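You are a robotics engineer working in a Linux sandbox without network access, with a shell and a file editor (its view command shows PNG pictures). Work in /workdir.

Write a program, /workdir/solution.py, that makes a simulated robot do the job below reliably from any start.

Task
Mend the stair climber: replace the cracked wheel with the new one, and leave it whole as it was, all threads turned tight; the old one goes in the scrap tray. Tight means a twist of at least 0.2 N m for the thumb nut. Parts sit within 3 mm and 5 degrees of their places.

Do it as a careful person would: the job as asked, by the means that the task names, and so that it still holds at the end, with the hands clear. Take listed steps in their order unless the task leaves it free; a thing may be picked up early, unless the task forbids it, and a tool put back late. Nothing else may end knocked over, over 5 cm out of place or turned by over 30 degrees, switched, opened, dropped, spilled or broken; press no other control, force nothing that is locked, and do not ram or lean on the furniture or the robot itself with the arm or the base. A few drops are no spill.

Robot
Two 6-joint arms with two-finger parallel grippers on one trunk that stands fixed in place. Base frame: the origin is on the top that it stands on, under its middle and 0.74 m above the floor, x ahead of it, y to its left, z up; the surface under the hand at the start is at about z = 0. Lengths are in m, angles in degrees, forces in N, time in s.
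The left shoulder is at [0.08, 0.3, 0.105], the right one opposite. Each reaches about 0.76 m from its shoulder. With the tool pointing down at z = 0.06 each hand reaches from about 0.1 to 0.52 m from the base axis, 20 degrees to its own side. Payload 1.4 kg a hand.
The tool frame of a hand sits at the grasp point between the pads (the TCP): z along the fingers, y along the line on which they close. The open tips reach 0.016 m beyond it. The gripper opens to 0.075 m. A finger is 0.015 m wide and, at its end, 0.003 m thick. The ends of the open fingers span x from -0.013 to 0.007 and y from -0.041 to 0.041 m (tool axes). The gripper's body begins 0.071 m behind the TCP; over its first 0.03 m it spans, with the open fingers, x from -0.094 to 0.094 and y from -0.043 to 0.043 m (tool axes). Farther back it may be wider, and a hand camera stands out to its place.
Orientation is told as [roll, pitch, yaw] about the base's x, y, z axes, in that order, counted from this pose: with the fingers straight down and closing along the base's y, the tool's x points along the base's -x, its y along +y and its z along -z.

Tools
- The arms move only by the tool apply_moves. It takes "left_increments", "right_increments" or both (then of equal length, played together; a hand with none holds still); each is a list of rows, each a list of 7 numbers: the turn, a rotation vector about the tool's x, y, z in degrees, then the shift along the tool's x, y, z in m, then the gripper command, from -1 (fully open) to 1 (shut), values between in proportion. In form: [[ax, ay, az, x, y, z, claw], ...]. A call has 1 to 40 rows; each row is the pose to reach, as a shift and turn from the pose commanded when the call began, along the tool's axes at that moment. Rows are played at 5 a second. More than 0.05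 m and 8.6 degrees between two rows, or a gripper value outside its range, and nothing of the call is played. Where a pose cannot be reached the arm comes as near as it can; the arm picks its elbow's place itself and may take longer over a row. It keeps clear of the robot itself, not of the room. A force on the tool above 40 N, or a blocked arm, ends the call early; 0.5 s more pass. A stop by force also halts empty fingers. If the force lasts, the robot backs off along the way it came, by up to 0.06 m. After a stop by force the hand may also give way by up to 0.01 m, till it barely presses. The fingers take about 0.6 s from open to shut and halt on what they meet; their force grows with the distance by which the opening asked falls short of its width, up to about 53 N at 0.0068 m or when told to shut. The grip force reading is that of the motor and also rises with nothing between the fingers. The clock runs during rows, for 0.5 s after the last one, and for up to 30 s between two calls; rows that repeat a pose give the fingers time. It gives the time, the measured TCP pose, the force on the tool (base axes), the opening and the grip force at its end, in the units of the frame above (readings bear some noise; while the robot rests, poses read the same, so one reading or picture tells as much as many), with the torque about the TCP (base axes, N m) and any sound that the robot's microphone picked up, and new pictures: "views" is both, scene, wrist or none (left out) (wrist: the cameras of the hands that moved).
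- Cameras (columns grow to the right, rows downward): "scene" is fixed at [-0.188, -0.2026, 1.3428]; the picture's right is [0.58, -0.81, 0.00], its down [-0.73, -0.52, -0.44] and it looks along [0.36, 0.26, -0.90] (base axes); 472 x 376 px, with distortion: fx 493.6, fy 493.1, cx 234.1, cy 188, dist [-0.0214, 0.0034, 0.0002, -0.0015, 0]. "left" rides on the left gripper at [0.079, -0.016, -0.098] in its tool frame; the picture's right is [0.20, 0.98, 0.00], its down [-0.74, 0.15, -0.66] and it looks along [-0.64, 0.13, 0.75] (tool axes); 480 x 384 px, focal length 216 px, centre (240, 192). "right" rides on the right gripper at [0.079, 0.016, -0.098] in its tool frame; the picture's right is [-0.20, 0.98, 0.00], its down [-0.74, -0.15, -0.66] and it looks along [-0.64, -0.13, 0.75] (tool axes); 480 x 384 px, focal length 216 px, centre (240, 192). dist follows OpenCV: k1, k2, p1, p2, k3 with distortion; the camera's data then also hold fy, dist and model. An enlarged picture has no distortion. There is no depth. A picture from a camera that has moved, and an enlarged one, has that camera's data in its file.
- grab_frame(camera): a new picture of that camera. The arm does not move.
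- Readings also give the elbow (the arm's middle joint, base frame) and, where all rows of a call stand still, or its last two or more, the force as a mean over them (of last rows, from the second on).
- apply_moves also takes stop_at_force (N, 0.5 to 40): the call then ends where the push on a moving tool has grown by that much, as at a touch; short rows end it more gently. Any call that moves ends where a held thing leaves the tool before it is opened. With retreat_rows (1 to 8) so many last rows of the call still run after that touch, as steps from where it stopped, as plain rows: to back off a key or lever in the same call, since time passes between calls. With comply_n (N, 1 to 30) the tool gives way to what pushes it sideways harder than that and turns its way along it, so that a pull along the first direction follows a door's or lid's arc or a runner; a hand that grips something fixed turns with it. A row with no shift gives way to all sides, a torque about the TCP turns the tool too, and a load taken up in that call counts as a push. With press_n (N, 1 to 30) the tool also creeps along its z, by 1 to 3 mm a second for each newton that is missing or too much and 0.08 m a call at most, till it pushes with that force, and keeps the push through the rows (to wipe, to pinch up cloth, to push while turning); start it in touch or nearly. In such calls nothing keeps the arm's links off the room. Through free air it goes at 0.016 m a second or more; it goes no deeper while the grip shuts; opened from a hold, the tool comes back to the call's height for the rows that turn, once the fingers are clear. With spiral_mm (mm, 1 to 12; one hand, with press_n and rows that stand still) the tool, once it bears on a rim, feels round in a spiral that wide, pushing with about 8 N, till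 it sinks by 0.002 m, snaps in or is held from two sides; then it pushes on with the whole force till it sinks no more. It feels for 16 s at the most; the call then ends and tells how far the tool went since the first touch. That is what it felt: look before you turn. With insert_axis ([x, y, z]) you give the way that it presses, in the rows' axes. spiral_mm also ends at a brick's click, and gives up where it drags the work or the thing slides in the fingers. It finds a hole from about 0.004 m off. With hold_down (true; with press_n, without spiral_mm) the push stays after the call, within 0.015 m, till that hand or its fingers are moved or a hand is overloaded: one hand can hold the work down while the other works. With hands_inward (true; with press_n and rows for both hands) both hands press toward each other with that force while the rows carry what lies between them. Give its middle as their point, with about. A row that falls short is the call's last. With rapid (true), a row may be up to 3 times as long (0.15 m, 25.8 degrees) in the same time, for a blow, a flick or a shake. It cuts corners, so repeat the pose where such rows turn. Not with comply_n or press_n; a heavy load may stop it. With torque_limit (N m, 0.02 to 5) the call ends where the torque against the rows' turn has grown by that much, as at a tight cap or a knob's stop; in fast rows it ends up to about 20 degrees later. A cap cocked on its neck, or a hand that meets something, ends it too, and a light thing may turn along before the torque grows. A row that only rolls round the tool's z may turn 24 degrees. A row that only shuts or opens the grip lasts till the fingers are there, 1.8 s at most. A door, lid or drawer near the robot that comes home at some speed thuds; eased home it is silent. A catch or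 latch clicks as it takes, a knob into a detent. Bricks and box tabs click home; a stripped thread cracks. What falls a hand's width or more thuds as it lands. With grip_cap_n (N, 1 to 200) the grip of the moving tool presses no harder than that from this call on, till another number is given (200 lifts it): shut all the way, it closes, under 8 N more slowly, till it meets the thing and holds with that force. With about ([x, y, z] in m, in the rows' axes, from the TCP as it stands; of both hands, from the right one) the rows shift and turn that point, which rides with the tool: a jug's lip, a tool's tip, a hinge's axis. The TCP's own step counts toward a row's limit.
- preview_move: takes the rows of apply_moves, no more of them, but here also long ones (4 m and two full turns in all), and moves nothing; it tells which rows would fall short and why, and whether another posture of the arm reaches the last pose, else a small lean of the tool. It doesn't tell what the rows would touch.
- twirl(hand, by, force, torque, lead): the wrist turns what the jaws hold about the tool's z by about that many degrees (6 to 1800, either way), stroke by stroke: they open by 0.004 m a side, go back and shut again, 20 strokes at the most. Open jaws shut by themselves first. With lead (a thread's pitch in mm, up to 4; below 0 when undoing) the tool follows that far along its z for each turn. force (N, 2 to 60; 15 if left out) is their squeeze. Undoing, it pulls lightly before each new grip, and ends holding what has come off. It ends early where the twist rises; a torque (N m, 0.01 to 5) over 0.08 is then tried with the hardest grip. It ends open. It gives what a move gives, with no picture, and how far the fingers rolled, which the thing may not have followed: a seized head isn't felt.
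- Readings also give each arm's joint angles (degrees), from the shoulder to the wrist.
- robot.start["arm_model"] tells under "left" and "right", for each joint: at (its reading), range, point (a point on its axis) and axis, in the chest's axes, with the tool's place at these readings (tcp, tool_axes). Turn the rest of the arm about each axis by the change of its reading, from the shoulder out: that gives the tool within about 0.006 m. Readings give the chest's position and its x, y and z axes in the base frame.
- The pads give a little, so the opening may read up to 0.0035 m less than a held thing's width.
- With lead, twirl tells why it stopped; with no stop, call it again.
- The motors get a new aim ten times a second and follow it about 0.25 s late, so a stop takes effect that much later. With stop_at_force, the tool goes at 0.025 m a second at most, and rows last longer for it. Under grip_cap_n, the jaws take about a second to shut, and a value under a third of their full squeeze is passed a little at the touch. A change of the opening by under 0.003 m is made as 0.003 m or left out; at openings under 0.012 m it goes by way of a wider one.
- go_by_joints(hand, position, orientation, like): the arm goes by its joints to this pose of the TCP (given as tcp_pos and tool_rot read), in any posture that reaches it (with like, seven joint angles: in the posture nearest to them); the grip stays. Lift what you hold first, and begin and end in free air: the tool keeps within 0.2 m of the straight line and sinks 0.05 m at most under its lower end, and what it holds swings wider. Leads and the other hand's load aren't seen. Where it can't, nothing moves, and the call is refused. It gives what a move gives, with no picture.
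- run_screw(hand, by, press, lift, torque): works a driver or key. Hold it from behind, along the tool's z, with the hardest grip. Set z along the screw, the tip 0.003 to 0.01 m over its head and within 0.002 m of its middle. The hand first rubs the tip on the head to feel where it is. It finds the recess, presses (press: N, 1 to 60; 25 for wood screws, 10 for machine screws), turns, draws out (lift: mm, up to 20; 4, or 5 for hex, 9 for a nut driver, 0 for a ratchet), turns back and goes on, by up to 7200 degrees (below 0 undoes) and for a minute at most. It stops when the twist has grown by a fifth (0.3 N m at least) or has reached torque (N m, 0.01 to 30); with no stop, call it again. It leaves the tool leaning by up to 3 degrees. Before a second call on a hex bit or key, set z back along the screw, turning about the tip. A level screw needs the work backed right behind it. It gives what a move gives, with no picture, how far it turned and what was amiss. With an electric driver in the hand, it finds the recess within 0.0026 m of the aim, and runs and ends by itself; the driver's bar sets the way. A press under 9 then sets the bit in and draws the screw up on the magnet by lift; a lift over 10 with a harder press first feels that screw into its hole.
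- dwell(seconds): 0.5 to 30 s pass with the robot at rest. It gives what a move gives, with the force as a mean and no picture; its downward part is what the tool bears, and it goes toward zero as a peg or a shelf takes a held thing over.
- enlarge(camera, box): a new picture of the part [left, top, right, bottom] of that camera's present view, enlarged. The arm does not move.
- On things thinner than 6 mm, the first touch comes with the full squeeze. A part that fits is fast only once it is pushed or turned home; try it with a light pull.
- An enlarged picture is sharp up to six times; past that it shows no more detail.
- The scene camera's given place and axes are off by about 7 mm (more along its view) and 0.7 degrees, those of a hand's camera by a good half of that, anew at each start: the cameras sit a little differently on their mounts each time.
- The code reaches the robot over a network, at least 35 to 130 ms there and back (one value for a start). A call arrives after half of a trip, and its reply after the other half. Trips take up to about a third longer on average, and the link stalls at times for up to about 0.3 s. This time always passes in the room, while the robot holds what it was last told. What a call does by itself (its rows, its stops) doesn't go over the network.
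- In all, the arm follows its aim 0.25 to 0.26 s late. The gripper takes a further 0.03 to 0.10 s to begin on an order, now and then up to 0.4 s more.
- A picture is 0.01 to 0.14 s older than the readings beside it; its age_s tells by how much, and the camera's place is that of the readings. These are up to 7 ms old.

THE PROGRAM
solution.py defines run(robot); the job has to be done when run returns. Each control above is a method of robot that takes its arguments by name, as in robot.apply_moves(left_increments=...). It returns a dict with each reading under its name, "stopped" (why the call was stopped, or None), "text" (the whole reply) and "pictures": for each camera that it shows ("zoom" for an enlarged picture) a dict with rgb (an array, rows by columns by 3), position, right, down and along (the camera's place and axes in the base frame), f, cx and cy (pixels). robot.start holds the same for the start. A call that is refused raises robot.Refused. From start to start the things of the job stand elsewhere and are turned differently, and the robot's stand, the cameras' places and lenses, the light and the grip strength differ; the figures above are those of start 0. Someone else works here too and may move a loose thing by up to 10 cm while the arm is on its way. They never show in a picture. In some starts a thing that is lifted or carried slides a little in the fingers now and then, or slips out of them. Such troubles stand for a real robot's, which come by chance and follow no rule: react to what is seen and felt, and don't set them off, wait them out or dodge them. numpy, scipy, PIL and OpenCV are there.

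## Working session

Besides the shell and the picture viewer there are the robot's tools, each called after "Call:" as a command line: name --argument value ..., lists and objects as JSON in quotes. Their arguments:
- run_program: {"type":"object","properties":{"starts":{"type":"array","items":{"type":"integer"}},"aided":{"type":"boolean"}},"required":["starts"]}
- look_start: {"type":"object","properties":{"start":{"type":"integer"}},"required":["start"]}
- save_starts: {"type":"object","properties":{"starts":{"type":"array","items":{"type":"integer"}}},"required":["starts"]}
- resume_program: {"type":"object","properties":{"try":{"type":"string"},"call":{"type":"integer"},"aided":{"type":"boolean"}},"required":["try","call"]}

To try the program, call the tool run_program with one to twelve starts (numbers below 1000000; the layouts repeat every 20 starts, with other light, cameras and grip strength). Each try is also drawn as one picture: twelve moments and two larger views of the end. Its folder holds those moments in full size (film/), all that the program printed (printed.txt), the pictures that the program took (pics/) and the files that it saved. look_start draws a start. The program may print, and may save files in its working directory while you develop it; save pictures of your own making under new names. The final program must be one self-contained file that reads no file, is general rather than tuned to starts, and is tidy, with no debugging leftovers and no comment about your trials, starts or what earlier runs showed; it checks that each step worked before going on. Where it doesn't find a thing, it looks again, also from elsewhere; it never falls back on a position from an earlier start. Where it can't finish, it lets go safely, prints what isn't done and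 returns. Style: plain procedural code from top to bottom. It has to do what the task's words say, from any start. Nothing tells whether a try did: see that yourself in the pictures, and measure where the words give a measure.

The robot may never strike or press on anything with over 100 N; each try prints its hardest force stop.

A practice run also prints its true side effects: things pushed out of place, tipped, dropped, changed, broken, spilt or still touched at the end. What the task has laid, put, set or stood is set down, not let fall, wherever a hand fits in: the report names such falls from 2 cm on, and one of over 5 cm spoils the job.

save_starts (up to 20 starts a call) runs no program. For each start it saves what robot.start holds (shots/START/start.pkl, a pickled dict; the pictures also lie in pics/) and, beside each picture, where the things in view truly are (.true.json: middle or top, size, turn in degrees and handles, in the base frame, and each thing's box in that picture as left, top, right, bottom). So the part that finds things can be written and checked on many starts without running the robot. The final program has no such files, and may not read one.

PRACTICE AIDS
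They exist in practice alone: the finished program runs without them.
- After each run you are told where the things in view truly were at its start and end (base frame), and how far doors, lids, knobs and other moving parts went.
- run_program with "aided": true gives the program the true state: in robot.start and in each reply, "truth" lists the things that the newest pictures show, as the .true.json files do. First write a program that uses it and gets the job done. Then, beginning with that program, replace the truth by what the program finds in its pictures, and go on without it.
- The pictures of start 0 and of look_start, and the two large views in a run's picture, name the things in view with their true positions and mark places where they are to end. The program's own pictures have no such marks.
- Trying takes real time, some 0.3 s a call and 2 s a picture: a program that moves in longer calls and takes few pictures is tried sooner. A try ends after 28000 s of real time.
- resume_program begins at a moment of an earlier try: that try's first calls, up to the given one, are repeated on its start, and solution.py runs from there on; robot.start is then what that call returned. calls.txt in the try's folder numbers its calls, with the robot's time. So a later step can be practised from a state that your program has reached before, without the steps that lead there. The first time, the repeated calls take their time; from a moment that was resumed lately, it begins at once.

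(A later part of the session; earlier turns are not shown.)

```bash
cd /workdir && cat src/f_bench.py src/g_handle.py
```

```text
# ---------------------------------------------------------------- getting about over the bench

def loose(job, but):
    """The things that are known to lie on the bench or in the tray."""
    return [part for part in job["parts"] if part["place"] in ("bench", "tray") and part["pose"] is not None and part is not but]


def obstacles(job, but=None):
    """Everything known to stand on the bench, as solids."""
    local = np.array(climber_solids(job, but) + [[0.01, y, 0.085, 0, 0.02] for y in (-0.03, 0.03)])
    solids = np.c_[carry(job["climber"], local[:, :3] * [1, 1, 0])[:, :2], local[:, 2:]].tolist()
    return np.array(solids + [solid for part in loose(job, but) for solid in solids_of(part["kind"], part["pose"])])


def overlap(points, solids, margin):
    """How far the points would have to rise to be clear over all solids within the margin."""
    near = np.linalg.norm(points[:, None, :2] - solids[:, :2], axis=-1) < solids[:, 2] + margin
    return max(0.0, ((solids[:, 4] - points[:, None, 2]) * near).max())


def load_points(arm):
    points = hand_points(arm["opening"])
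    if arm["held"]:
        solids = solids_of(arm["held"]["kind"], np.eye(4))
        points = np.vstack([points] + [carry(arm["grasp"], hull_of(solid)[:12]) for solid in solids])
    return points


def travel(arm, job, goal, opening=None):
    """Goes up, across and down to a pose, no higher than it takes to clear what is on the way."""
    start, solids, points = tool(arm), obstacles(job), load_points(arm)
    if distance(start[:3, 3], goal[:3, 3]) > 0.04:
        # A loose thing may have been moved anywhere.
        solids = np.vstack([solids, [0, 0, 1, 0, KINDS["wheel"]["height"]]])
    height = max(start[2, 3], goal[2, 3])
    for _ in range(4):
        lifted, over = raised(start, height - start[2, 3]), raised(goal, height - goal[2, 3])
        across = line(arm, lifted, over, 0.02)
        rise = max(overlap(carry(raised(forward(arm, q + arm["offset"])[0], -0.014), points), solids, 0.02)
                   for q in across)
        if rise < 0.001:
            break
        height += rise
    path = line(arm, start, lifted, 0.01) if height > start[2, 3] + 0.002 else []
    path += across + (line(arm, over, goal, 0.01) if height > goal[2, 3] + 0.002 else [])
    if follow(arm, path, opening=opening):
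        raise Trouble("the hand ran into something")


def clear_of_robot(job, position, margin):
    """Whether a position, or each of several, lies ahead of the trunk and this far from it and the shoulders."""
    feet = np.array([arm["points"][0, :2] for arm in job["arms"]] + [(-0.03, 0)])
    ahead = position[..., 0] > margin - 0.1
    return ahead & (np.linalg.norm(position[..., None, :2] - feet, axis=-1).min(-1) > margin)


def leans_safely(T):
    """Whether a hand at this pose keeps its body off the bench and its wrist from the trunk."""
    tcp, wrist = np.linalg.norm(carry(T, [(0, 0, 0), WRIST])[:, :2], axis=1)
    return lean(T, -UP) < MOST_PITCH + 3 and wrist > min(tcp, 0.25) - 0.02


def into_leaflet(job, T, points):
    """How far a hand at this pose may reach into the leaflet, which leans back beyond the climber's front."""
    local = inverse(job["climber"]) @ T
    x, _, z = carry(local, np.vstack([points, WRIST])).T
    return max(0.0, (x - LEAFLET["slope"] * z).max() - max(LEAFLET["nearest"], local[0, 3] + 0.02))


def rated_poses(arm, job, part, make_pose, rise):
    """The tool poses, by yaw, at which the hand is clear and can also stand higher: (cost, pose)."""
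    solids, points = obstacles(job, but=part), hand_points(KINDS[part["kind"]]["width"] + FINGER_ROOM)
    facing, rated = bearing(arm, make_pose(0)[:3, 3]), []
    for angle in (0, 30, -30, 60, -60, 90, -90):
        T = make_pose(facing + angle)
        if not leans_safely(T):
            continue
        try:
            low, high = (forward(arm, eased(arm, raised(T, up)) + arm["offset"])[0] for up in (0, rise))
        except Trouble:
            continue
        # Open fingers bear a lean about their closing line better than one across it.
        weights = [1 if arm["held"] else 3, 1, 1]
        forced = [np.linalg.norm(weights * turn_vector(T[:3, :3].T @ reached[:3, :3])) for reached in (low, high)]
        crowding = sum(overlap(carry(low, points), solids, margin) > 0 for margin in (0.004, 0.008, 0.012, 0.016, 0.02))
        if crowding < 5:
            rated.append((np.degrees(np.mean(forced)) + abs(angle) / 120 + 3 * crowding + 500 * into_leaflet(job, low, points), low))
    return rated


def grasp_poses(arm, job, part, where):
    """Poses of the tool round a part that lies there, the cheaper the more nearly they are along its axis."""
    axis, pads = where[:3, 2], carry(where, UP * (KINDS[part["kind"]]["grip"] - PADS))

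    def at(yaw, pitch):
        across = unit(toward(yaw + 90) - (toward(yaw + 90) @ axis) * axis)
        down = unit(across[2] * across - UP)
        T = pose(pads - PADS * down, np.c_[np.cross(across, down), across, down])
        return T @ pitched(np.clip(pitch_along(inverse(T) @ where), -MOST_PITCH, MOST_PITCH) + pitch)

    # Close to the shoulder, or beside a tilted part, the hand may have no room to be in line.
    pitches = (0,) if stretch(arm, pads) > 0.18 and lean(where) < 8 else (0, 15, -15, 30, -30)
    return [(cost + abs(pitch_along(inverse(T) @ where)) / 2, T) for pitch in pitches
            for cost, T in rated_poses(arm, job, part, lambda yaw: at(yaw, pitch), 0.0) if cost < 30]


def placing_poses(arm, job, position, rise=0.0):
    """Poses of the tool that hold its part at this position, turned any way, as nearly upright as it can."""
    pitch = pitch_along(arm["grasp"])
    back = inverse(pitched(np.clip(pitch, -MOST_PITCH, MOST_PITCH) - pitch) @ arm["grasp"])
    return rated_poses(arm, job, arm["held"], lambda yaw: level(position, yaw - heading(back)) @ back, rise)


def best_pose(arm, rated):
    return next((T for _, T in sorted(rated, key=lambda entry: entry[0]) if clears_body(arm, T)), None)


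def choose_spot(arms, job, part):
    """A bare spot on the bench near the climber where these arms can set the part down and take it again."""
    grid, radius = job["grid"], KINDS[part["kind"]]["radius"]
    taken = obstacles(job, but=part)[:, :3].tolist() + job["blocked"]
    taken += [[*other["spot"][:2], KINDS[other["kind"]]["radius"] + 0.008] for other in job["parts"]
              if other is not part and other["spot"] is not None]
    taken = np.array(taken)
    gap = (np.linalg.norm(grid[..., None, :] - taken[:, :2], axis=-1) - taken[:, 2]).min(-1) - radius
    unseen = np.maximum(0, radius + 0.015 - distance_transform_edt(job["bare"]) * (grid[1, 0, 0] - grid[0, 0, 0]))
    offsets = grid - job["climber"][:2, 3]
    cost = np.linalg.norm(offsets, axis=-1) + 8 * unseen + 2 * np.maximum(0, 0.055 - gap)
    for arm in arms:
        out = np.linalg.norm(grid - arm["points"][0, :2], axis=-1)
        cost = cost + 3 * np.maximum(0, out - 0.37) + 3 * np.maximum(0, 0.22 - out)
    # The leaflet stands beyond the climber's front.
    cost[(gap < 0.02) | (offsets @ job["climber"][:2, 0] > 0.05) | ~clear_of_robot(job, grid, 0.185)] = np.inf
    while np.isfinite(cost.min()):
        spot = np.r_[grid[np.unravel_index(np.argmin(cost), cost.shape)], 0]
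        if all(any(rating < 10 for rating, _ in grasp_poses(arm, job, part, pose(spot))) for arm in arms):
            return spot
        cost[np.linalg.norm(grid - spot[:2], axis=-1) < 0.015] = np.inf
    raise Trouble("there is no room on the bench for the " + part["name"])


def spot_is_bare(arm, spot, radius):
    view = past_load(arm, hand_view(arm, around(pose(spot), radius + 0.06, 0, 0)))
    grid = ground_grid(spot, radius + 0.06, 0.003)
    bare, shown = bare_bench(view, grid)
    return (shown & ~bare & (np.linalg.norm(grid - spot[:2], axis=-1) < radius + 0.005)).sum() < 12


def viewpoint(arm, job, position, angle=0):
    """A pose as near over the position as is safe, from which the hand's camera has it in view."""
    for share in np.linspace(1, 0, 21):
        point = job["climber"][:3, 3] + share * (position - job["climber"][:3, 3]) * [1, 1, 0]
        if clear_of_robot(job, point, 0.19) and stretch(arm, point) < 0.42 and carry(inverse(job["climber"]), point)[0] < 0.06:
            break
    return hand_down(point + UP * 0.15, bearing(arm, point) + angle)


def known_marks(job, but):
    """The places at which the other nuts and wheels and the plate show."""
    poses = [(job["climber"] @ part["seat"] if part["place"] == "climber" else part["pose"], part["kind"])
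             for part in job["parts"] if part is not but and part["place"] not in ("hand", "lost")]
    return np.array([carry(T, UP * KINDS[kind]["mark"]) for T, kind in poses if T is not None and kind != "tray"])


def sightings(view, job, part, centre, half, foot=0.0):
    """Places in the view where the part may lie: within reach, and not in line with another part."""
    eye, places = view["camera"][:3, 3], []
    for T in find_parts(view, part["kind"], centre, half, foot):
        mark = carry(T, UP * KINDS[part["kind"]]["mark"])
        apart = np.linalg.norm(np.cross(known_marks(job, part) - mark, unit(mark - eye)), axis=1).min()
        if (apart > 0.016 or part["kind"] in ("plate", "tray")) and clear_of_robot(job, mark, 0.09) \
                and carry(inverse(job["climber"]), mark)[0] < 0.19:
            places.append(T)
    return places[:4]


def make_out(arm, job, part, place):
    """The pose near this one at which the hand's camera makes out the part, on the bench or the climber, or None."""
    kind, view = part["kind"], past_load(arm, hand_view(arm))
    guesses = [T for foot in (0.0, 0.035, 0.07) for T in sightings(view, job, part, place[:3, 3], 0.18, foot)
               if foot == 0 or distance(T[:3, 3], job["climber"][:3, 3]) < 0.13] + [place]
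    if part["seat"] is not None and distance(place[:3, 3], (job["climber"] @ part["seat"])[:3, 3]) < 0.03:
        guesses.insert(0, job["climber"] @ part["seat"])
    # The climber's lower star looks much like the plate.
    taken, best = np.vstack([known_marks(job, part), carry(job["climber"], UP * (STAR["lower"] + 0.005))]), (0.5, None)
    for guess in guesses:
        for support, seen in fit_fallen(view_of(arm, kind, guess, 0.02), kind, guess):
            if support > best[0] and np.linalg.norm(taken - carry(seen, UP * KINDS[kind]["mark"]), axis=1).min() > 0.012:
                best = (support, seen)
        if best[0] > 0.7:
            break
    return best[1]


def search(arm, job, part):
    """Yields where a lost part is, looking where it was, where the scene camera sees its like, and round about."""
    last = job["climber"] if part["pose"] is None else part["pose"]
    places = [pose(reach * toward(360 * k / count)) @ last
              for reach, count in ((0.0, 1), (0.1, 5), (0.22, 8)) for k in range(count)]
    half, hints = 0.5 if part["kind"] == "tray" else 0.2, []
    while places:
        place = places.pop(0)
        travel(arm, job, viewpoint(arm, job, place[:3, 3]))
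        if distance(tool(arm)[:3, 3], job["climber"][:3, 3]) < 0.1:
            align(arm, job)
        seen = make_out(arm, job, part, place)
        if seen is not None:
            yield seen
        for T in sightings(scene_view(job, around(place, half, 0, 0)), job, part, place[:3, 3], half)[::-1]:
            if len(hints) < 12 and all(distance(T[:3, 3], hint[:3, 3]) > 0.02 for hint in hints):
                hints.append(T)
                places.insert(0, T)
# ---------------------------------------------------------------- taking and placing

def middle(part):
    return carry(part["pose"], UP * KINDS[part["kind"]]["height"] / 2)


def clearance(part):
    """From its grip, the hand has to rise this far for the fingertips to be clear over a part."""
    kind = KINDS[part["kind"]]
    return kind["height"] + TIP + (0.006 if lean(part["pose"]) < 8 else 0.014) - kind["grip"]


def hover_over(arm, job, part):
    """Brings the open fingers over a part and measures it. Returns the pose to grip it at, or None."""
    for _ in range(3):
        rated, before, was = grasp_poses(arm, job, part, part["pose"]), part["pose"], middle(part)
        if part["kind"] == "plate" and part["place"] == "bench":
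            # The plate goes back the way round that it was, so the wrist has to be at ease over its seat too.
            needed = heading(job["climber"]) - heading(before) - bearing(arm, job["climber"][:3, 3])
            rated = [(cost + abs(wrapped(heading(T) + needed)) / 60, T) for cost, T in rated]
        goal = best_pose(arm, rated)
        if goal is None:
            break
        travel(arm, job, goal @ pose(-UP * (clearance(part) + 0.008)), KINDS[part["kind"]]["width"] + FINGER_ROOM)
        if not see(arm, job, part):
            break
        if distance(middle(part), was) < 0.008 and lean(part["pose"], before[:3, 2]) < 10:
            return pose(middle(part) - was) @ goal
    return None


def over_tray(arm, job, tray):
    """Brings the held wheel over the middle of the tray. Returns the pose that sets it in, or None."""
    goal = best_pose(arm, [entry for entry in placing_poses(arm, job, tray["pose"][:3, 3]) if entry[0] < 14])
    for _ in range(5):
        if goal is None:
            break
        travel(arm, job, raised(goal, TRAY["rim"] + 0.025))
        if not see(arm, job, tray):
            break
        floor = tray["pose"][:3, 3] + UP * TRAY["floor"]
        goal = pose(floor - (goal @ arm["grasp"])[:3, 3]) @ goal
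        if distance(floor, (tool(arm) @ arm["grasp"])[:3, 3]) < 0.01:
            return goal
    return None


def find(arm, job, part, hover):
    """Hovers over a thing, wherever it has got to. Returns what hover gives."""
    if part["place"] == "climber":
        part["pose"] = job["climber"] @ part["seat"]
    found = None if part["pose"] is None or part["place"] == "lost" else hover(arm, job, part)
    if found is None and part["place"] != "climber":
        last, part["place"] = part["pose"], "lost"
        for _, place in zip(range(3), search(arm, job, part)):
            if part["kind"] == "plate":
                place = place @ level((0, 0, 0), 120 * round(wrapped(heading(last) - heading(place)) / 120))
            part["pose"], part["place"] = place, "bench"
            for other in loose(job, but=part):
                if distance(middle(other), middle(part)) < KINDS[other["kind"]]["radius"] + 0.09:
                    see(arm, job, other)
            found = hover(arm, job, part)
            if found is not None:
                break
    return found


def straddle(arm, job, part, goal):
    """Centres the open fingers over a part and lowers them round it. False if it has moved or they miss it."""
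    offset = goal[:3, 3] - middle(part)

    def target(height):
        return pose(middle(part) + offset, goal[:3, :3]) @ pose(-UP * height)

    def miss(height):
        return np.abs(carry(inverse(target(height)), tool(arm)[:3, 3]))

    for attempt in range(6):
        settle(arm, target(clearance(part)), 0.001, tries=2)
        if not see(arm, job, part):
            break
        if miss(clearance(part)).max() < 0.004:
            move(arm, target(0), 0.004)
            allowed = np.array([0.002, 0.003, 0.002]) * (1 + 0.2 * attempt)
            if not bears(arm) and see(arm, job, part) and (miss(0) < allowed).all():
                return True
            move(arm, tool(arm) @ pose(-UP * clearance(part)), 0.006)
    return False


def close_on(arm, part):
    grip(arm, 0.0)
    if abs(arm["opening"] - KINDS[part["kind"]]["width"]) > 0.004:
        grip(arm, KINDS[part["kind"]]["width"] + FINGER_ROOM)
        return False
    return True


def hold(arm, part):
    """Notes that the part is in the fingers."""
    grasp = inverse(tool(arm)) @ part["pose"]
    grasp[1, 3] = 0.0
    arm["held"], arm["grasp"], part["place"] = part, grasp, "hand"


def take(arm, job, part):
    """Picks a loose part off the bench or the climber."""
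    for _ in range(4):
        goal = find(arm, job, part, hover_over)
        if goal is None:
            raise Trouble("the " + part["name"] + " can't be found within reach")
        if straddle(arm, job, part, goal) and close_on(arm, part):
            height = STUD_TOP + 0.008 - part["pose"][2, 3] if part["place"] == "climber" else 0.014
            hold(arm, part)
            start = tool(arm)
            move(arm, raised(start, height), 0.004, free=False)
            if bears(arm) and tool(arm)[2, 3] - start[2, 3] < height / 2:
                raise Trouble("the " + part["name"] + " doesn't come off")
            see_grasp(arm)
            return
    raise Trouble("the " + part["name"] + " can't be gripped")


def lower(arm, goal, push, pace=0.004):
    """Aims the tool a little below the goal. Returns how far above that aim something holds it."""
    move(arm, raised(goal, -push), pace, free=False)
    return tool(arm)[2, 3] - goal[2, 3] + push


def let_go(arm, place):
    part = arm["held"]
    relax(arm)
    T = tool(arm) @ arm["grasp"]
    part["pose"], part["place"], arm["held"] = level(T[:3, 3], heading(T)), place if lean(T) < 20 else "lost", None
    grip(arm, KINDS[part["kind"]]["width"] + FINGER_ROOM)


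def set_down(arm, job, goal, place):
    """Lowers the held part till it stands, and lets go."""
    part = arm["held"]
    see_grasp(arm)
    travel(arm, job, raised(goal, 0.015))
    for push in np.arange(0.005, 0.03, 0.004):
        if lower(arm, goal, push) > 0.0035:
            break
    let_go(arm, place)
    if part["place"] != "lost":
        see(arm, job, part)
    move(arm, raised(tool(arm), 0.025), 0.008)


def park(arm, job, arms):
    """Sets the held part down on a bare spot that all these arms reach."""
    part = arm["held"]
    radius = KINDS[part["kind"]]["radius"]
    for _ in range(6):
        if part["spot"] is None:
            part["spot"] = choose_spot(arms, job, part)
        goal = best_pose(arm, placing_poses(arm, job, part["spot"]))
        if goal is not None:
            travel(arm, job, raised(goal, 0.05))
            if spot_is_bare(arm, part["spot"], radius):
                set_down(arm, job, goal, "bench")
                part["spot"] = None
                return
        job["blocked"].append([*part["spot"][:2], 0.01])
        part["spot"] = None
    raise Trouble("there is no room on the bench for the " + part["name"])


def scrap(arm, job):
    """Sets the held wheel down in the scrap tray or, if that is too far, where the other arm gets at it."""
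    wheel, tray = arm["held"], job["tray"]
    near = tray["pose"] is None or stretch(arm, tray["pose"][:3, 3]) < 0.54
    goal = find(arm, job, tray, over_tray) if near else None
    if goal is None:
        park(arm, job, job["arms"])
    else:
        set_down(arm, job, goal, "tray")
        x, y, z = carry(inverse(tray["pose"]), wheel["pose"][:3, 3])
        if abs(x) > TRAY["length"] / 2 or abs(y) > TRAY["width"] / 2 or z > TRAY["rim"] / 2:
            wheel["place"] = "bench"


def with_part(arm, job, part, step):
    """Takes the part and does the step with it; a part that slips out is found and taken again."""
    for _ in range(5):
        try:
            if part["kind"] == "nut" and part["place"] == "climber":
                undo(arm, job, part)
            elif arm["held"] is not part:
                take(arm, job, part)
                straighten(arm, job, MOST_PITCH)
            return step()
        except Slipped:
            last = tool(arm) @ arm["grasp"]
            part["pose"], part["place"], arm["held"] = level((*last[:2, 3], 0), heading(last)), "lost", None
    raise Trouble("the " + part["name"] + " keeps slipping out of the fingers")


def straighten(arm, job, allowed):
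    """Sets a part that sits askew in the fingers down, as upright as can be, and takes it afresh."""
    part = arm["held"]
    for _ in range(8):
        if lean(arm["grasp"], -UP) < allowed:
            return
        park(arm, job, [arm])
        take(arm, job, part)
    raise Trouble("the " + part["name"] + " can't be held straight")


def line_up(arm, job, height, yaw, tolerance):
    """Hovers with the held part this high over its seat, in line with it as closely as the camera tells."""
    part = arm["held"]
    seat = raised(job["climber"] @ part["seat"], height)

    def goal():
        back = inverse(arm["grasp"])
        return (seat if yaw is None else level(seat[:3, 3], yaw - heading(back))) @ back

    travel(arm, job, raised(goal(), 0.004))
    align(arm, job)
    see_grasp(arm)
    # The plate has to be in line at its three holes, the others at their middle.
    points = np.array(AXLES if yaw is None else [np.zeros(3)])
    for attempt in range(10):
        settle(arm, goal(), tolerance, tries=2)
        if not align(arm, job):
            raise Trouble("the climber can't be seen past the " + part["name"])
        miss = np.linalg.norm((carry(tool(arm) @ arm["grasp"], points) - carry(seat, points))[:, :2], axis=1).max()
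        if miss < tolerance * (1 + 0.1 * attempt):
            break
    return raised(goal(), -height)


def sink(arm, height):
    """Aims straight down by this much from where the tool is. Returns how far it stays above that."""
    return lower(arm, tool(arm), height, 0.003)


def put_on(arm, job):
    """Slides the held wheel or plate down over its studs onto its seat."""
    part = arm["held"]
    seat = job["climber"] @ part["seat"]
    height = STUD_TOP + 0.003 - seat[2, 3]
    straighten(arm, job, ASKEW)
    best = best_pose(arm, placing_poses(arm, job, seat[:3, 3], height + 0.012))
    if best is None:
        raise Trouble("the hand has no room to put the " + part["name"] + " on")
    yaw = None if part["kind"] == "plate" else heading(best)
    for _ in range(8):
        goal = line_up(arm, job, height, yaw, 0.0005 if yaw is None else 0.0008)
        while True:
            left = tool(arm)[2, 3] - goal[2, 3]
            if sink(arm, min(left + 0.006, 0.02)) > 0.004:
                break
        align(arm, job)
        see_grasp(arm)
        if (tool(arm) @ arm["grasp"])[2, 3] - seat[2, 3] < 0.0025:
            let_go(arm, "climber")
            move(arm, raised(tool(arm), 0.025), 0.006)
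            return
        move(arm, raised(goal, height + 0.004), 0.004, free=False)
    raise Trouble("the " + part["name"] + " doesn't go on")
```

```bash
cd /workdir && cat src/h_nuts.py src/i_job.py src/z_dev.py; cat exp/full.py exp/survey.py exp/drop.py
```

```text
# ---------------------------------------------------------------- the thumb nuts
# A nut is turned in strokes of the wrist: to a higher yaw undoes it, to a lower one does it up.

def grip_point(job, nut):
    """Where the TCP is when the fingers hold the nut on its seat."""
    return (job["climber"] @ nut["seat"])[:3, 3] + UP * KINDS["nut"]["grip"]


def stroke_ends(arm, point):
    """The lowest and the highest yaw that the wrist can give the hand at this point."""
    facing, ends = bearing(arm, point), []
    for side in (-1, 1):
        angles = [angle for angle in range(116, 40, -2)
                  if room(arm, joints_for(arm, hand_down(point + UP * 0.02, facing + side * angle))) > 5]
        if not angles:
            raise Trouble("a nut is out of the arm's reach")
        ends.append(facing + side * angles[0])
    return ends


def swing(arm, axis, yaw, heights, pace=20, centre=False, **options):
    """Rolls the hand to a yaw round an upright axis, aiming the TCP through these heights."""
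    T = tool(arm)
    first = roll(arm, T)
    off_axis, count, path = (T[:3, 3] - axis) * [1, 1, 0], int(abs(yaw - first) / pace) + 1, [arm["q"]]
    for share in np.arange(1, count + 1) / count:
        angle = share * (yaw - first)
        point = np.r_[axis[:2], np.interp(share, np.linspace(0, 1, len(heights)), heights)]
        point += carry(level((0, 0, 0), angle), off_axis) * (1 - share * centre)
        path.append(eased(arm, hand_down(point, first + angle), path[-1]))
    return follow(arm, path[1:], free=centre, rapid=pace > 7, **options)


def swing_back(arm, job, nut, yaw, height):
    """Opens the fingers and rolls them back round the nut, clear over the plate, for a new stroke."""
    goal = hand_down(grip_point(job, nut) + UP * height, yaw)
    swing(arm, goal[:3, 3], yaw, goal[2, 3] + np.array([0.006, 0.006, 0.006, 0.005, 0.001]), centre=True,
          opening=KINDS["nut"]["width"] + FINGER_ROOM)
    align(arm, job)
    if (abs(carry(inverse(goal), tool(arm)[:3, 3])) > [0.0035, 0.005, 0.0035]).any():
        move(arm, raised(tool(arm), 0.018), 0.006, free=False)
        come_round(arm, job, nut, goal)


def come_round(arm, job, nut, goal):
    """Brings the open fingers down round a nut on its stud."""
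    travel(arm, job, raised(goal, 0.022), KINDS["nut"]["width"] + FINGER_ROOM)
    if not (see(arm, job, nut) and straddle(arm, job, nut, goal)):
        raise Trouble("the fingers don't get round a nut")


def undo(arm, job, nut):
    """Unscrews a nut, pulling lightly, till it comes away in the fingers."""
    point = grip_point(job, nut)
    low, high = stroke_ends(arm, point)
    come_round(arm, job, nut, hand_down(point, low))
    nut["seated"], height = False, 0.0
    for _ in range(24):
        z, before = point[2] + height, tool(arm)[2, 3]
        swing(arm, point, high, (z, z + 0.006), opening=0.0)
        if arm["opening"] < KINDS["nut"]["width"] - 0.004:
            raise Trouble("a nut has left its stud")
        if tool(arm)[2, 3] - before > 0.003:
            before = tool(arm)[2, 3]
            move(arm, raised(tool(arm), 0.01), 0.004, free=False)
            if tool(arm)[2, 3] - before > 0.005:
                nut["pose"] = level(tool(arm)[:3, 3] - UP * KINDS["nut"]["grip"], heading(tool(arm)) + 15)
                hold(arm, nut)
                see_grasp(arm)
                return
        height = min(height + THREAD_PITCH * (high - low) / 360, THREAD_LENGTH)
        swing_back(arm, job, nut, low, height)
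    raise Trouble("a nut doesn't come off")


def start_thread(arm, job):
    """Sets the held nut on its stud and turns it till it holds against a light pull."""
    nut = arm["held"]
    point = grip_point(job, nut)
    low, high = stroke_ends(arm, point)
    for _ in range(10):
        straighten(arm, job, ASKEW)
        goal = line_up(arm, job, STUD_TOP + 0.003 - NUT_SEAT, high, 0.00045)
        z = goal[2, 3] + THREAD_LENGTH
        sink(arm, tool(arm)[2, 3] - z + 0.004)
        align(arm, job)
        if tool(arm)[2, 3] < z + 0.0018:
            swing(arm, point, low, (z - 0.004, z - 0.004), pace=10)
            before = tool(arm)[2, 3]
            move(arm, raised(tool(arm), 0.008), 0.004, free=False)
            if tool(arm)[2, 3] - before < 0.003:
                let_go(arm, "climber")
                return
        move(arm, raised(tool(arm), 0.01), 0.004, free=False)
        see_grasp(arm)
    raise Trouble("a nut doesn't catch its thread")


def twist(arm):
    return arm["reply"][arm["side"] + "_moment"][2]


def wring(arm, point, low, torque):
    """Turns a nut that bears on its seat in small steps. True once the wrist feels this torque."""
    for _ in range(12):
        yaw = roll(arm, tool(arm)) - 8
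        if yaw < low:
            break
        swing(arm, point, yaw, [tool(arm)[2, 3]], pace=4)
        if twist(arm) > torque:
            return True
    return False


def tighten(arm, job, nut):
    """Runs a started nut down and turns it tight. False if it binds or stays above its seat."""
    point = grip_point(job, nut)
    low, high = stroke_ends(arm, point)
    height, friction, tight = THREAD_LENGTH - THREAD_PITCH * (high - low) / 360, [0.05], False
    for _ in range(18):
        swing_back(arm, job, nut, high, height)
        seen = nut_height(arm, job, nut, height)
        height = max(0.0, height if seen is None else seen)
        stroke = THREAD_PITCH * (high - low) / 360
        brisk = seen is not None and height > stroke + 0.0003
        heights = point[2] + np.array([height, max(0.0, height - stroke)])
        if swing(arm, point, low, heights, pace=20 if brisk else 6, opening=0.0, torque_limit=0.3):
            tight = wring(arm, point, low, TIGHT + min(np.median(friction), 0.2))
            if tight:
                break
        else:
            friction.append(twist(arm))
            height = heights[1] - point[2]
    relax(arm)
    grip(arm, KINDS["nut"]["width"] + FINGER_ROOM)
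    align(arm, job)
    seen = nut_height(arm, job, nut, 0.0)
    move(arm, raised(tool(arm), 0.025), 0.008, free=False)
    nut["seated"] = tight and (height if seen is None else seen) < 0.0015
    return nut["seated"]


def screw_on(arm, job, nut):
    for _ in range(3):
        with_part(arm, job, nut, lambda: start_thread(arm, job))
        if tighten(arm, job, nut):
            return
    raise Trouble("a nut doesn't go tight on its seat")
# ---------------------------------------------------------------- the job

def make_part(name, kind, seat=None, place="climber"):
    return {"name": name, "kind": kind, "seat": seat, "place": place, "seated": True, "pose": None, "spot": None}


def make_job(robot):
    job = {"robot": robot, "arms": [make_arm(robot, side) for side in ("left", "right")],
           "scene": make_view(robot.start["pictures"]["scene"]), "blocked": [], "cracked": None,
           "wheels": [make_part("wheel", "wheel", pose(axle + UP * WHEEL_SEAT)) for axle in AXLES],
           "nuts": [make_part("nut", "nut", pose(axle + UP * NUT_SEAT)) for axle in AXLES],
           "plate": make_part("plate", "plate", pose(UP * PLATE_SEAT)),
           "spare": make_part("new wheel", "wheel", place="bench"),
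           "tray": make_part("scrap tray", "tray", place="bench")}
    job["parts"] = job["wheels"] + job["nuts"] + [job["plate"], job["spare"], job["tray"]]
    return job


def wake(arm):
    """Lifts the hand off its rest and calibrates its camera, against another background if need be."""
    start = tool(arm)
    for angle in (0, 35, -35, 70):
        move(arm, spun(raised(start, 0.03), angle))
        if calibrate_camera(arm):
            return
    raise Trouble("the camera doesn't see the fingers")


def retire(arm, job):
    """Takes the hand back to where it began, clear of everything."""
    move(arm, raised(tool(arm), 0.02), 0.01, free=False)
    travel(arm, job, raised(forward(arm, arm["rest"] + arm["offset"])[0], 0.03))


def survey(job):
    """Finds the climber and measures it with the nearer hand. Returns that arm."""
    stars = find_stars(job["scene"], (0.3, 0.0), 0.45, PLATE_SEAT)
    if not stars:
        raise Trouble("the climber can't be seen")
    sighted = stars[0][:3, 3] * [1, 1, 0]
    job["climber"] = level(sighted, heading(stars[0]))
    arm = min(job["arms"], key=lambda arm: stretch(arm, sighted))
    wake(arm)
    for back, angle in ((0.02, 0), (0.03, 45), (0.03, -45), (0.05, 0), (0.0, 90)):
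        facing = bearing(arm, sighted) + angle
        travel(arm, job, hand_down(job["climber"][:3, 3] - back * toward(facing) + UP * 0.15, facing))
        if survey_climber(arm, job):
            break
    else:
        raise Trouble("the climber's cracked wheel can't be made out")
    # The scene camera is off by much the same for everything on the bench.
    job["scene"]["camera"] = pose(job["climber"][:3, 3] - sighted) @ job["scene"]["camera"]
    job["spare"]["seat"] = job["cracked"]["seat"]
    return arm


def survey_bench(arm, job):
    """Finds the new wheel, the tray, and bare spots for the parts that come off."""
    spare, centre = job["spare"], job["climber"][:2, 3]

    def sighted(thing, half):
        return next((T for view in scenes for T in sightings(view, job, thing, centre, half)), None)

    scenes, closer = [scene_view(job), job["scene"]], [hand_view(arm)]
    spare["pose"] = sighted(spare, 0.35)
    spare["pose"] = next(search(arm, job, spare), None)
    if spare["pose"] is None:
        raise Trouble("the new wheel can't be found")
    scenes.append(scene_view(job))
    closer.append(hand_view(arm))
    job["tray"]["pose"] = sighted(job["tray"], 0.55)
    job["grid"] = ground_grid(centre, 0.36, 0.01)
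    job["bare"] = np.any([bare_bench(view, job["grid"])[0] for view in scenes + closer], axis=0)
    for part in [job["plate"]] + job["nuts"]:
        part["spot"] = choose_spot([arm], job, part)


def call_in(arm, job):
    """Readies the second arm and sets its offsets by the climber."""
    wake(arm)
    for angle in (0, 30, -30):
        travel(arm, job, viewpoint(arm, job, job["climber"][:3, 3], angle))
        seen = recognise_climber(hand_view(arm, around(job["climber"], 0.13, 0.02, 0.07)), job)
        if seen is not None:
            arm["offset"] = offsets_for(arm, job["climber"], seen)
            return


def mend(job):
    arm = survey(job)
    survey_bench(arm, job)
    for nut in job["nuts"]:
        with_part(arm, job, nut, lambda: park(arm, job, [arm]))
    with_part(arm, job, job["plate"], lambda: park(arm, job, [arm]))
    with_part(arm, job, job["cracked"], lambda: scrap(arm, job))
    with_part(arm, job, job["spare"], lambda: put_on(arm, job))
    with_part(arm, job, job["plate"], lambda: put_on(arm, job))
    for nut in job["nuts"]:
        screw_on(arm, job, nut)
    retire(arm, job)
    if job["cracked"]["place"] != "tray" and job["tray"]["pose"] is not None:
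        arm = min(job["arms"], key=lambda arm: stretch(arm, job["tray"]["pose"][:3, 3]))
        if not arm["calibrated"]:
            call_in(arm, job)
        with_part(arm, job, job["cracked"], lambda: scrap(arm, job))
        retire(arm, job)


def stand_down(arm, job):
    """Sets down what the hand holds and takes the hand away."""
    try:
        if arm["held"]:
            park(arm, job, [arm])
        grip(arm, max(arm["opening"], KINDS["plate"]["width"] + FINGER_ROOM))
        retire(arm, job)
    except (Trouble, Slipped, job["robot"].Refused) as trouble:
        print("The", arm["side"], "hand couldn't be taken away:", trouble)


def not_done(job):
    checks = [(job["cracked"] is not None and job["cracked"]["place"] == "tray", "the cracked wheel isn't in the tray"),
              (job["spare"]["place"] == "climber", "the new wheel isn't on"),
              (job["plate"]["place"] == "climber", "the plate isn't back on"),
              (all(nut["seated"] for nut in job["nuts"]), "not all nuts are tight")]
    return [text for done, text in checks if not done]


def run(robot):
    job = make_job(robot)
    try:
        mend(job)
    except (Trouble, Slipped, robot.Refused) as trouble:
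        print("Stopped:", trouble)
        for arm in job["arms"]:
            if arm["calibrated"]:
                stand_down(arm, job)
    print("Not done: " + "; ".join(not_done(job)) if not_done(job) else "The stair climber is mended.")
# ================================================================ development only
import time as _time, pickle as _pickle, os as _os
np.set_printoptions(precision=2, suppress=True, linewidth=200)
_N = [0]
_LOG = []
_T0 = _time.time()
_TRUTH = [None]
import builtins as _b
_OUT = open("log.txt", "w", buffering=1)
def print(*a):
    _b.print(*a, file=_OUT)
    if a and isinstance(a[0], str) and (not a[0].startswith(("[", " ")) or "left the tool" in a[0]): _b.print(*[str(x)[:200] for x in a])
class Spy:
    def __init__(s, robot):
        s._r = robot; s.start = robot.start; s.Refused = robot.Refused; _pickle.dump(dict(robot.start), open("start.pkl", "wb"))
    def __getattr__(s, name):
        def call(**k):
            r = getattr(s._r, name)(**k)
            _N[0] += 1
            if r.get("truth"): _TRUTH[0] = r["truth"]
            _LOG.append((name, k, {a: b for a, b in r.items() if a != "pictures"}))
            if r.get("stopped") or name in ("twirl",) or "reach" in r["text"] or "sound" in r["text"] or name == "preview_move":
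                print("   [%d %s] %s" % (_N[0], name, " | ".join(l for l in r["text"].split("\n") if not l.startswith(("left_", "right_", "chest", "time_s")))[:600]))
            return r
        return call
def say(*a): print("[%d t%.0f]" % (_N[0], _time.time() - _T0), *a)
def show(arm, tag=""):
    r, s = arm["reply"], arm["side"]; T = tool(arm)
    say(tag, "tool", T[:3, 3] * 1000, "yaw %.1f lean %.1f" % (heading(T), lean(T, -UP)), "w %.1f" % (arm["opening"] * 1000), "F", r[s + "_force"], "M", r[s + "_moment"], "g", r[s + "_grasp_force"], "aim-q", arm["aim"] - arm["q"], "t", r["time_s"])
def truth(name):
    return [(t["centre"], t["yaw"], t["tilt"]) for t in (_TRUTH[0] or []) if t["name"] == name and "centre" in t]
_best_fit = best_fit
_K = [0]
_FITS = []
_JOB = [None]
def best_fit(view, shape, guess, spread, span, enough):
    T, support = _best_fit(view, shape, guess, spread, span, enough)
    views = [view]
    d = difference(T, guess)
    say("      fit %.2f" % support, d[:3] * 1000, np.degrees(d[3:]))
    _FITS.append((_N[0], {k: v for k, v in view.items() if k not in ("rgb", "channels", "open")}, np.packbits(view["open"]), getattr(shape, "__name__", ""), T, support, [(p["name"], p["place"], p["seated"]) for p in _JOB[0]["parts"]] if _JOB[0] else None))
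    im = np.clip(views[0]["rgb"], 0, 255).astype(np.uint8)[..., ::-1].copy()
    im[views[0]["open"] == 0] = im[views[0]["open"] == 0] // 2 + np.array([60, 0, 60], np.uint8)
    im = cv2.resize(im, None, fx=2, fy=2, interpolation=cv2.INTER_CUBIC)
    for p in trace(views[0], shape, T)[1]:
        cv2.circle(im, tuple(np.round((p * 2 + 0.5) * 8).astype(int).tolist()), 8, (0, 0, 255), -1, cv2.LINE_AA, 3)
    _K[0] += 1
    cv2.imwrite("fit_%03d_%d.jpg" % (_N[0], _K[0]), im, [cv2.IMWRITE_JPEG_QUALITY, 85])
    return T, support
_make_out = make_out
def make_out(arm, job, part, place):
    r = _make_out(arm, job, part, place)
    say("  make_out", part["name"], None if r is None else "%s lean %.0f" % (carry(r, UP * KINDS[part["kind"]]["height"] / 2) * 1000, lean(r)), moved())
    return r
_fit_fallen = fit_fallen
def fit_fallen(view, kind, guess):
    out = list(_fit_fallen(view, kind, guess))
    s, T = max(out, key=lambda f: f[0])
    say("      fallen", guess[:3, 3] * 1000, "best %.2f" % s, T[:3, 3] * 1000, "lean %.0f" % lean(T), "all", " ".join("%.0f:%.2f" % (lean(t), q) for q, t in sorted(out, key=lambda f: -f[0])[:6]), "level %.2f" % out[0][0])
    _FITS.append((_N[0], {k: v for k, v in view.items() if k not in ("rgb", "channels", "open")}, np.packbits(view["open"]), "fallen " + kind, (guess, T), s, None))
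    return out
def dump(): _pickle.dump(_LOG, open("log.pkl", "wb")); _pickle.dump(_FITS, open("fits.pkl", "wb"))
def checkpoint(tag, **state):
    """Call right after a move; resume at the printed call."""
    import copy
    def strip(o):
        if isinstance(o, dict): return {k: strip(v) for k, v in o.items() if k not in ("robot",)}
        return o
    robots = []
    def walk(o, seen):
        if isinstance(o, dict) and id(o) not in seen:
            seen.add(id(o))
            if "robot" in o: robots.append((o, o["robot"])); o["robot"] = None
            for v in o.values(): walk(v, seen)
        elif isinstance(o, list):
            for v in o: walk(v, seen)
    walk(state, set())
    _pickle.dump((_N[0], state), open("ck_%s.pkl" % tag, "wb"))
    for o, r in robots: o["robot"] = r
    say("CHECKPOINT", tag, "call", _N[0])
def restore(path, robot):
    n, state = _pickle.load(open(path, "rb")); _N[0] = n
    def walk(o, seen):
        if isinstance(o, dict) and id(o) not in seen:
            seen.add(id(o))
            if "robot" in o: o["robot"] = robot
            for v in o.values(): walk(v, seen)
        elif isinstance(o, list):
            for v in o: walk(v, seen)
    walk(state, set())
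    return state
def _wrap(name):
    f = globals()[name]
    def g(*a, **k):
        arm = a[0] if a and isinstance(a[0], dict) and "side" in a[0] else None
        tag = name + " " + " ".join(x["name"] for x in a if isinstance(x, dict) and "name" in x)
        if name in _BEFORE: say(">>", tag)
        r = f(*a, **k)
        if name in _AFTER and arm is not None:
            extra = "" if r is None or isinstance(r, np.ndarray) and r.ndim == 2 else str(np.round(r * 1000, 2) if isinstance(r, float) else r)
            if name == "see_grasp": extra += " g %s tilt %s" % (arm["grasp"][:3, 3] * 1000, np.degrees(np.arcsin(arm["grasp"][:2, 2])))
            if name == "align": extra += " off %s" % arm["offset"]
            T = tool(arm); rep = arm["reply"]; sd = arm["side"]
            say(" ", tag, extra, "| tcp", T[:3, 3] * 1000, "yaw %.1f lean %.1f w %.1f" % (heading(T), lean(T, -UP), arm["opening"] * 1000), "F", rep[sd + "_force"], "Mz", rep[sd + "_moment"][2], moved() if name in _TRUE else "")
        return r
    globals()[name] = g
_PREV = {}
def moved():
    out = []
    now = {(t["name"], tuple(t["centre"]), t["yaw"], t["tilt"]) for t in (_TRUTH[0] or []) if "centre" in t and t["name"] not in ("leaflet", "stock carton")}
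    if not _PREV: _PREV.update({k: 1 for k in now}); return ""
    for k in now:
        if k not in _PREV: out.append(k); _PREV[k] = 1
    return "TRUE %s" % out if out else ""
_BEFORE = {"take", "park", "undo", "put_on", "start_thread", "line_up", "set_down", "search", "tighten", "scrap", "call_in", "retire", "stand_down"}
_AFTER = {"travel", "align", "see", "see_grasp", "straddle", "close_on", "lower", "let_go", "settle", "spot_is_bare", "swing", "nut_height", "line_up", "wring", "tighten", "in_reach_"}
_TRUE = {"see", "see_grasp", "lower", "let_go", "swing", "line_up", "travel"}
for _n in _BEFORE | _AFTER:
    if _n in globals(): _wrap(_n)
_run, _make_job = run, make_job
def make_job(robot):
    _JOB[0] = _make_job(robot); return _JOB[0]
_with_part = with_part
def with_part(arm, job, part, step):
    if _LOG[-1][0] == "apply_moves": checkpoint("%d" % _N[0], job=job, arm=arm)
    return _with_part(arm, job, part, step)
def run(robot):
    try: _run(Spy(robot))
    finally: dump()
def run(robot):
    robot = Spy(robot); job = make_job(robot); _JOB[0] = job
    try:
        arm = survey(job); survey_bench(arm, job)
        tr = {t["name"]: np.array(t["centre"]) for r in [robot.start] + [l[2] for l in _LOG] for t in r.get("truth") or [] if "centre" in t and (t["name"] != "wheel" or t["centre"][2] < 0.03)}
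        off = job["climber"][:2, 3] - tr["star plate"][:2]
        print("RES calls", _N[0], "spare err", (job["spare"]["pose"][:2, 3] - off - tr["wheel"][:2]) * 1000, "lean %.0f" % lean(job["spare"]["pose"]), "tray err", None if job["tray"]["pose"] is None else (job["tray"]["pose"][:2, 3] - off - tr["scrap tray"][:2]) * 1000)
    except Trouble as t: print("Stopped:", t)
    finally: dump()
# practice only: open the fingers in mid-carry to exercise the recovery
_DROP = {"rows": None, "left": 4, "rng": None}
_P = {"nut": 0.2, "plate": 0.55, "wheel": 0.55}
_hold0 = hold
def hold(arm, part):
    rng = _DROP["rng"]
    first = not part.get("dropped") == part["place"] and not _DROP.get("last") is part
    _DROP["rows"] = int(rng.integers(10, 45)) if first and _DROP["left"] and rng.random() < _P[part["kind"]] else None
    if first: _DROP["last"] = None
    return _hold0(arm, part)
class Dropper(Spy):
    def apply_moves(s, **k):
        arm = next((a for a in _JOB[0]["arms"] if a["held"]), None) if _JOB[0] else None
        call = Spy.__getattr__(s, "apply_moves")
        if arm is None or _DROP["rows"] is None: return call(**k)
        key = arm["side"] + "_increments"; rows = k[key]
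        if _DROP["rows"] >= len(rows) or rows[-1][6] < 0.9:
            _DROP["rows"] -= len(rows); _DROP["rows"] = max(_DROP["rows"], 0); return call(**k)
        n = _DROP["rows"]; claw = 1 - 2 * (KINDS[arm["held"]["kind"]]["width"] + 0.012) / FULL_OPENING
        rows = [list(r) for r in rows[:min(n + 3, 40)]]
        for r in rows[n:]: r[6] = claw
        call(**dict(k, **{key: rows}))
        r = call(**{key: [[0, 0, 0, 0, 0, 0, claw]] * 3})
        r = call(**{key: [[0, 0, 0, 0, 0, 0, 1.0]] * 5})
        _DROP["rows"] = None; _DROP["left"] -= 1; _DROP["last"] = arm["held"]
        say("INJECTED DROP", arm["held"]["name"], r[arm["side"] + "_tcp_pos"], r[arm["side"] + "_width"])
        r = dict(r); r["stopped"] = "drop" if r[arm["side"] + "_width"] < 0.012 else None
        if not r["stopped"]: r["text"] += " out of reach"
        read(arm, r); arm["aim"] = arm["q"]
        return r
_run, _make_job = run, make_job
def make_job(robot):
    _JOB[0] = _make_job(robot); return _JOB[0]
_with_part = with_part
def with_part(arm, job, part, step):
    if _LOG[-1][0] == "apply_moves": checkpoint("%d" % _N[0], job=job, arm=arm)
    _DROP["last"] = None
    return _with_part(arm, job, part, step)
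_search0 = search
def search(arm, job, part):
    if _LOG[-1][0] == "apply_moves": checkpoint("s%d" % _N[0], job=job, arm=arm, part=part)
    return _search0(arm, job, part)
def run(robot):
    _DROP["rng"] = np.random.default_rng(int(abs(np.sum(robot.start["left_tcp_pos"]) * 1e4 + np.sum(robot.start["pictures"]["scene"]["position"]) * 1e6)))
    try: _run(Dropper(robot))
    finally: dump()
```

```bash
cd /workdir && cat off.py | head -60; ls runs/032_start154 | head -20; grep -n "make_out\|travel" runs/032_start154/log.txt | cut -c1-160 | head -50
```

```text
"""offline helpers"""
import glob, pickle, json, cv2, numpy as np, os
for p in sorted(glob.glob('/workdir/src/[a-y]_*.py')): exec(open(p).read())
np.set_printoptions(precision=2, suppress=True, linewidth=200)
def pic(path):
    d=json.load(open(path[:-4]+'.json')); d['rgb']=cv2.imread(path)[...,::-1].copy(); return d
class Fake: pass
def load(run):
    run=glob.glob('/workdir/runs/'+run+'*')[0]
    log=pickle.load(open(run+'/log.pkl','rb'))
    n=int(run.split('start')[-1])
    st=pickle.load(open(run+'/start.pkl','rb')) if os.path.exists(run+'/start.pkl') else pickle.load(open('/workdir/shots/%d/start.pkl'%n,'rb'))
    r=Fake(); r.start=st; r.log=log; r.dir=run
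    return r
def at_call(r,arm,n):
    """arm state and picture at call n"""
    for name,k,rep in r.log[:n]:
        if arm['side']+'_tcp_pos' in rep: last=rep
    read(arm,last)
    k=sum(name in('enlarge','grab_frame') for name,_,_ in r.log[:n])
    return pic([f for f in sorted(glob.glob(r.dir+'/pics/*.png'),key=lambda f:int(os.path.basename(f).split('_')[0])) if not os.path.basename(f).startswith('000')][k-1])
def draw(view,shape,T,name,k=2):
    im=np.clip(view['rgb'],0,255).astype(np.uint8)[...,::-1].copy()
    im[view['open']==0]=im[view['open']==0]//2+np.array([60,0,60],np.uint8)
    im=cv2.resize(im,None,fx=k,fy=k,interpolation=cv2.INTER_CUBIC)
    for p in trace(view,shape,T)[1]: cv2.circle(im,tuple(np.round((p*k+(k-1)/2)*8).astype(int).tolist()),10,(0,0,255),-1,cv2.LINE_AA,3)
    cv2.imwrite(name,im)
def aims(r,side,upto=None):
    """commanded joints and readings after each move"""
    arm=make_arm(r,side); T=forward(arm,arm['q'])[0]; out=[]
    for n,(name,k,rep) in enumerate(r.log[:upto],1):
        if name=='apply_moves' and side+'_increments' in k:
            row=np.array(k[side+'_increments'][-1]); T=T@pose(row[3:6],turn(np.radians(row[:3]))); read(arm,rep)
            if rep['stopped']: T=forward(arm,arm['q'])[0]
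            out.append((n,solve(arm,T,arm['q']),arm['q'].copy(),rep))
    return out
class Replay:
    def __init__(s,r):
        s.start=r.start; s.log=r.log; s.n=0; s.k=0; s.Refused=Exception
        s.files=[f for f in sorted(glob.glob(r.dir+'/pics/*.png'),key=lambda f:int(os.path.basename(f).split('_')[0])) if not os.path.basename(f).startswith('000')]
    def __getattr__(s,name):
        def call(**k):
            nm,kk,rep=s.log[s.n]; s.n+=1; assert nm==name,(nm,name,s.n); rep=dict(rep)
            if name in('enlarge','grab_frame'): rep['pictures']={'zoom':pic(s.files[s.k])}; s.k+=1
            return rep
        return call
def fits(run):
    """(call, view, shape name, T, support, parts) of each fit of a run"""
    run=glob.glob('/workdir/runs/'+run+'*')[0]
    log=pickle.load(open(run+'/log.pkl','rb')); F=pickle.load(open(run+'/fits.pkl','rb'))
    files=[f for f in sorted(glob.glob(run+'/pics/*.png'),key=lambda f:int(os.path.basename(f).split('_')[0])) if 'zoom' in os.path.basename(f)]
    calls=[n for n,(name,_,_) in enumerate(log,1) if name=='enlarge']
    first=F[0][0]; base=0
    if first>len(log) or os.path.exists(run+'/resumed'): pass
    base=min(f[0] for f in F)-calls[0] if min(f[0] for f in F)>30 else 0
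    assert len(files)==len(calls),(len(files),len(calls))
    for n,meta,op,name,T,s,parts in F:
        def get(n=n,meta=meta,op=op):
            v=make_view(pic(files[calls.index(n-base)]),meta['camera']); v['open']=np.unpackbits(op)[:v['open'].size].reshape(v['open'].shape); return v
        yield n,get,name,T,s,parts
calls.txt
film
film.png
fit_003_1.jpg
fit_005_2.jpg
fit_005_3.jpg
fit_005_4.jpg
fit_005_5.jpg
fit_009_6.jpg
fit_019_7.jpg
fit_035_8.jpg
fit_051_9.jpg
fit_061_10.jpg
fit_075_11.jpg
fit_091_12.jpg
fit_106_13.jpg
fit_123_14.jpg
fit_136_15.jpg
fit_152_16.jpg
fits.pkl
2:[4 t6]   travel   | tcp [328.9 -94.1 145.9] yaw 37.3 lean 0.1 w 49.9 F [-1.4, -1.7, -1.4] Mz 0.04 
8:[8 t10]   travel   | tcp [381.56 -51.47 149.73] yaw 37.6 lean 9.3 w 49.9 F [-4.4, -3.5, -2.1] Mz 0.0 
17:[16 t26]   make_out new wheel None 
18:[18 t29]   travel   | tcp [396.23 -57.21 149.72] yaw 35.9 lean 10.1 w 49.9 F [-4.3, -2.7, -3.1] Mz -0.01 
33:[32 t54]   make_out new wheel None 
34:[34 t56]   travel   | tcp [400.69 -60.02 150.48] yaw 35.0 lean 10.5 w 49.9 F [-5.2, -2.8, -2.3] Mz 0.0 
49:[48 t82]   make_out new wheel None 
50:[50 t85]   travel   | tcp [384.63 -48.06 145.85] yaw 37.8 lean 9.2 w 49.9 F [3.9, 1.7, 2.1] Mz -0.01 
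59:[58 t104]   make_out new wheel None 
60:[60 t107]   travel   | tcp [357.45 -44.   146.44] yaw 40.9 lean 6.7 w 49.9 F [4.4, 3.1, 3.0] Mz 0.01 
73:[72 t137]   make_out new wheel None 
74:[74 t141]   travel   | tcp [390.97 -49.47 153.9 ] yaw 37.0 lean 10.2 w 49.9 F [-5.0, -3.8, -3.3] Mz 0.08 
89:[88 t170]   make_out new wheel None 
90:[90 t173]   travel   | tcp [398.47 -90.97 150.22] yaw 31.7 lean 8.0 w 49.9 F [1.2, 0.4, 0.9] Mz -0.04 
104:[103 t200]   make_out new wheel None 
105:[105 t203]   travel   | tcp [322.41  -2.88 148.56] yaw 48.8 lean 8.3 w 49.9 F [0.3, -0.8, -0.5] Mz -0.01 
121:[120 t236]   make_out new wheel None 
122:[122 t239]   travel   | tcp [373.21 -31.77 151.16] yaw 40.4 lean 9.8 w 49.9 F [-3.9, -3.8, -2.7] Mz 0.04 
134:[133 t263]   make_out new wheel None 
135:[135 t266]   travel   | tcp [ 398.6  -117.88  148.16] yaw 28.3 lean 6.2 w 49.9 F [3.8, 2.6, 2.7] Mz -0.03 
150:[149 t295]   make_out new wheel None 
151:[151 t297]   travel   | tcp [400.05 -79.19 152.98] yaw 32.8 lean 9.4 w 49.9 F [-5.4, -3.7, -2.6] Mz -0.03 
167:[166 t329]   make_out new wheel None 
168:[168 t334]   travel   | tcp [ 291.38 -201.2   149.65] yaw 22.7 lean 0.7 w 49.9 F [1.8, 1.5, 2.0] Mz 0.0 
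170:[170 t336]   make_out new wheel [ 330.05 -264.23   19.29] lean 0 
```

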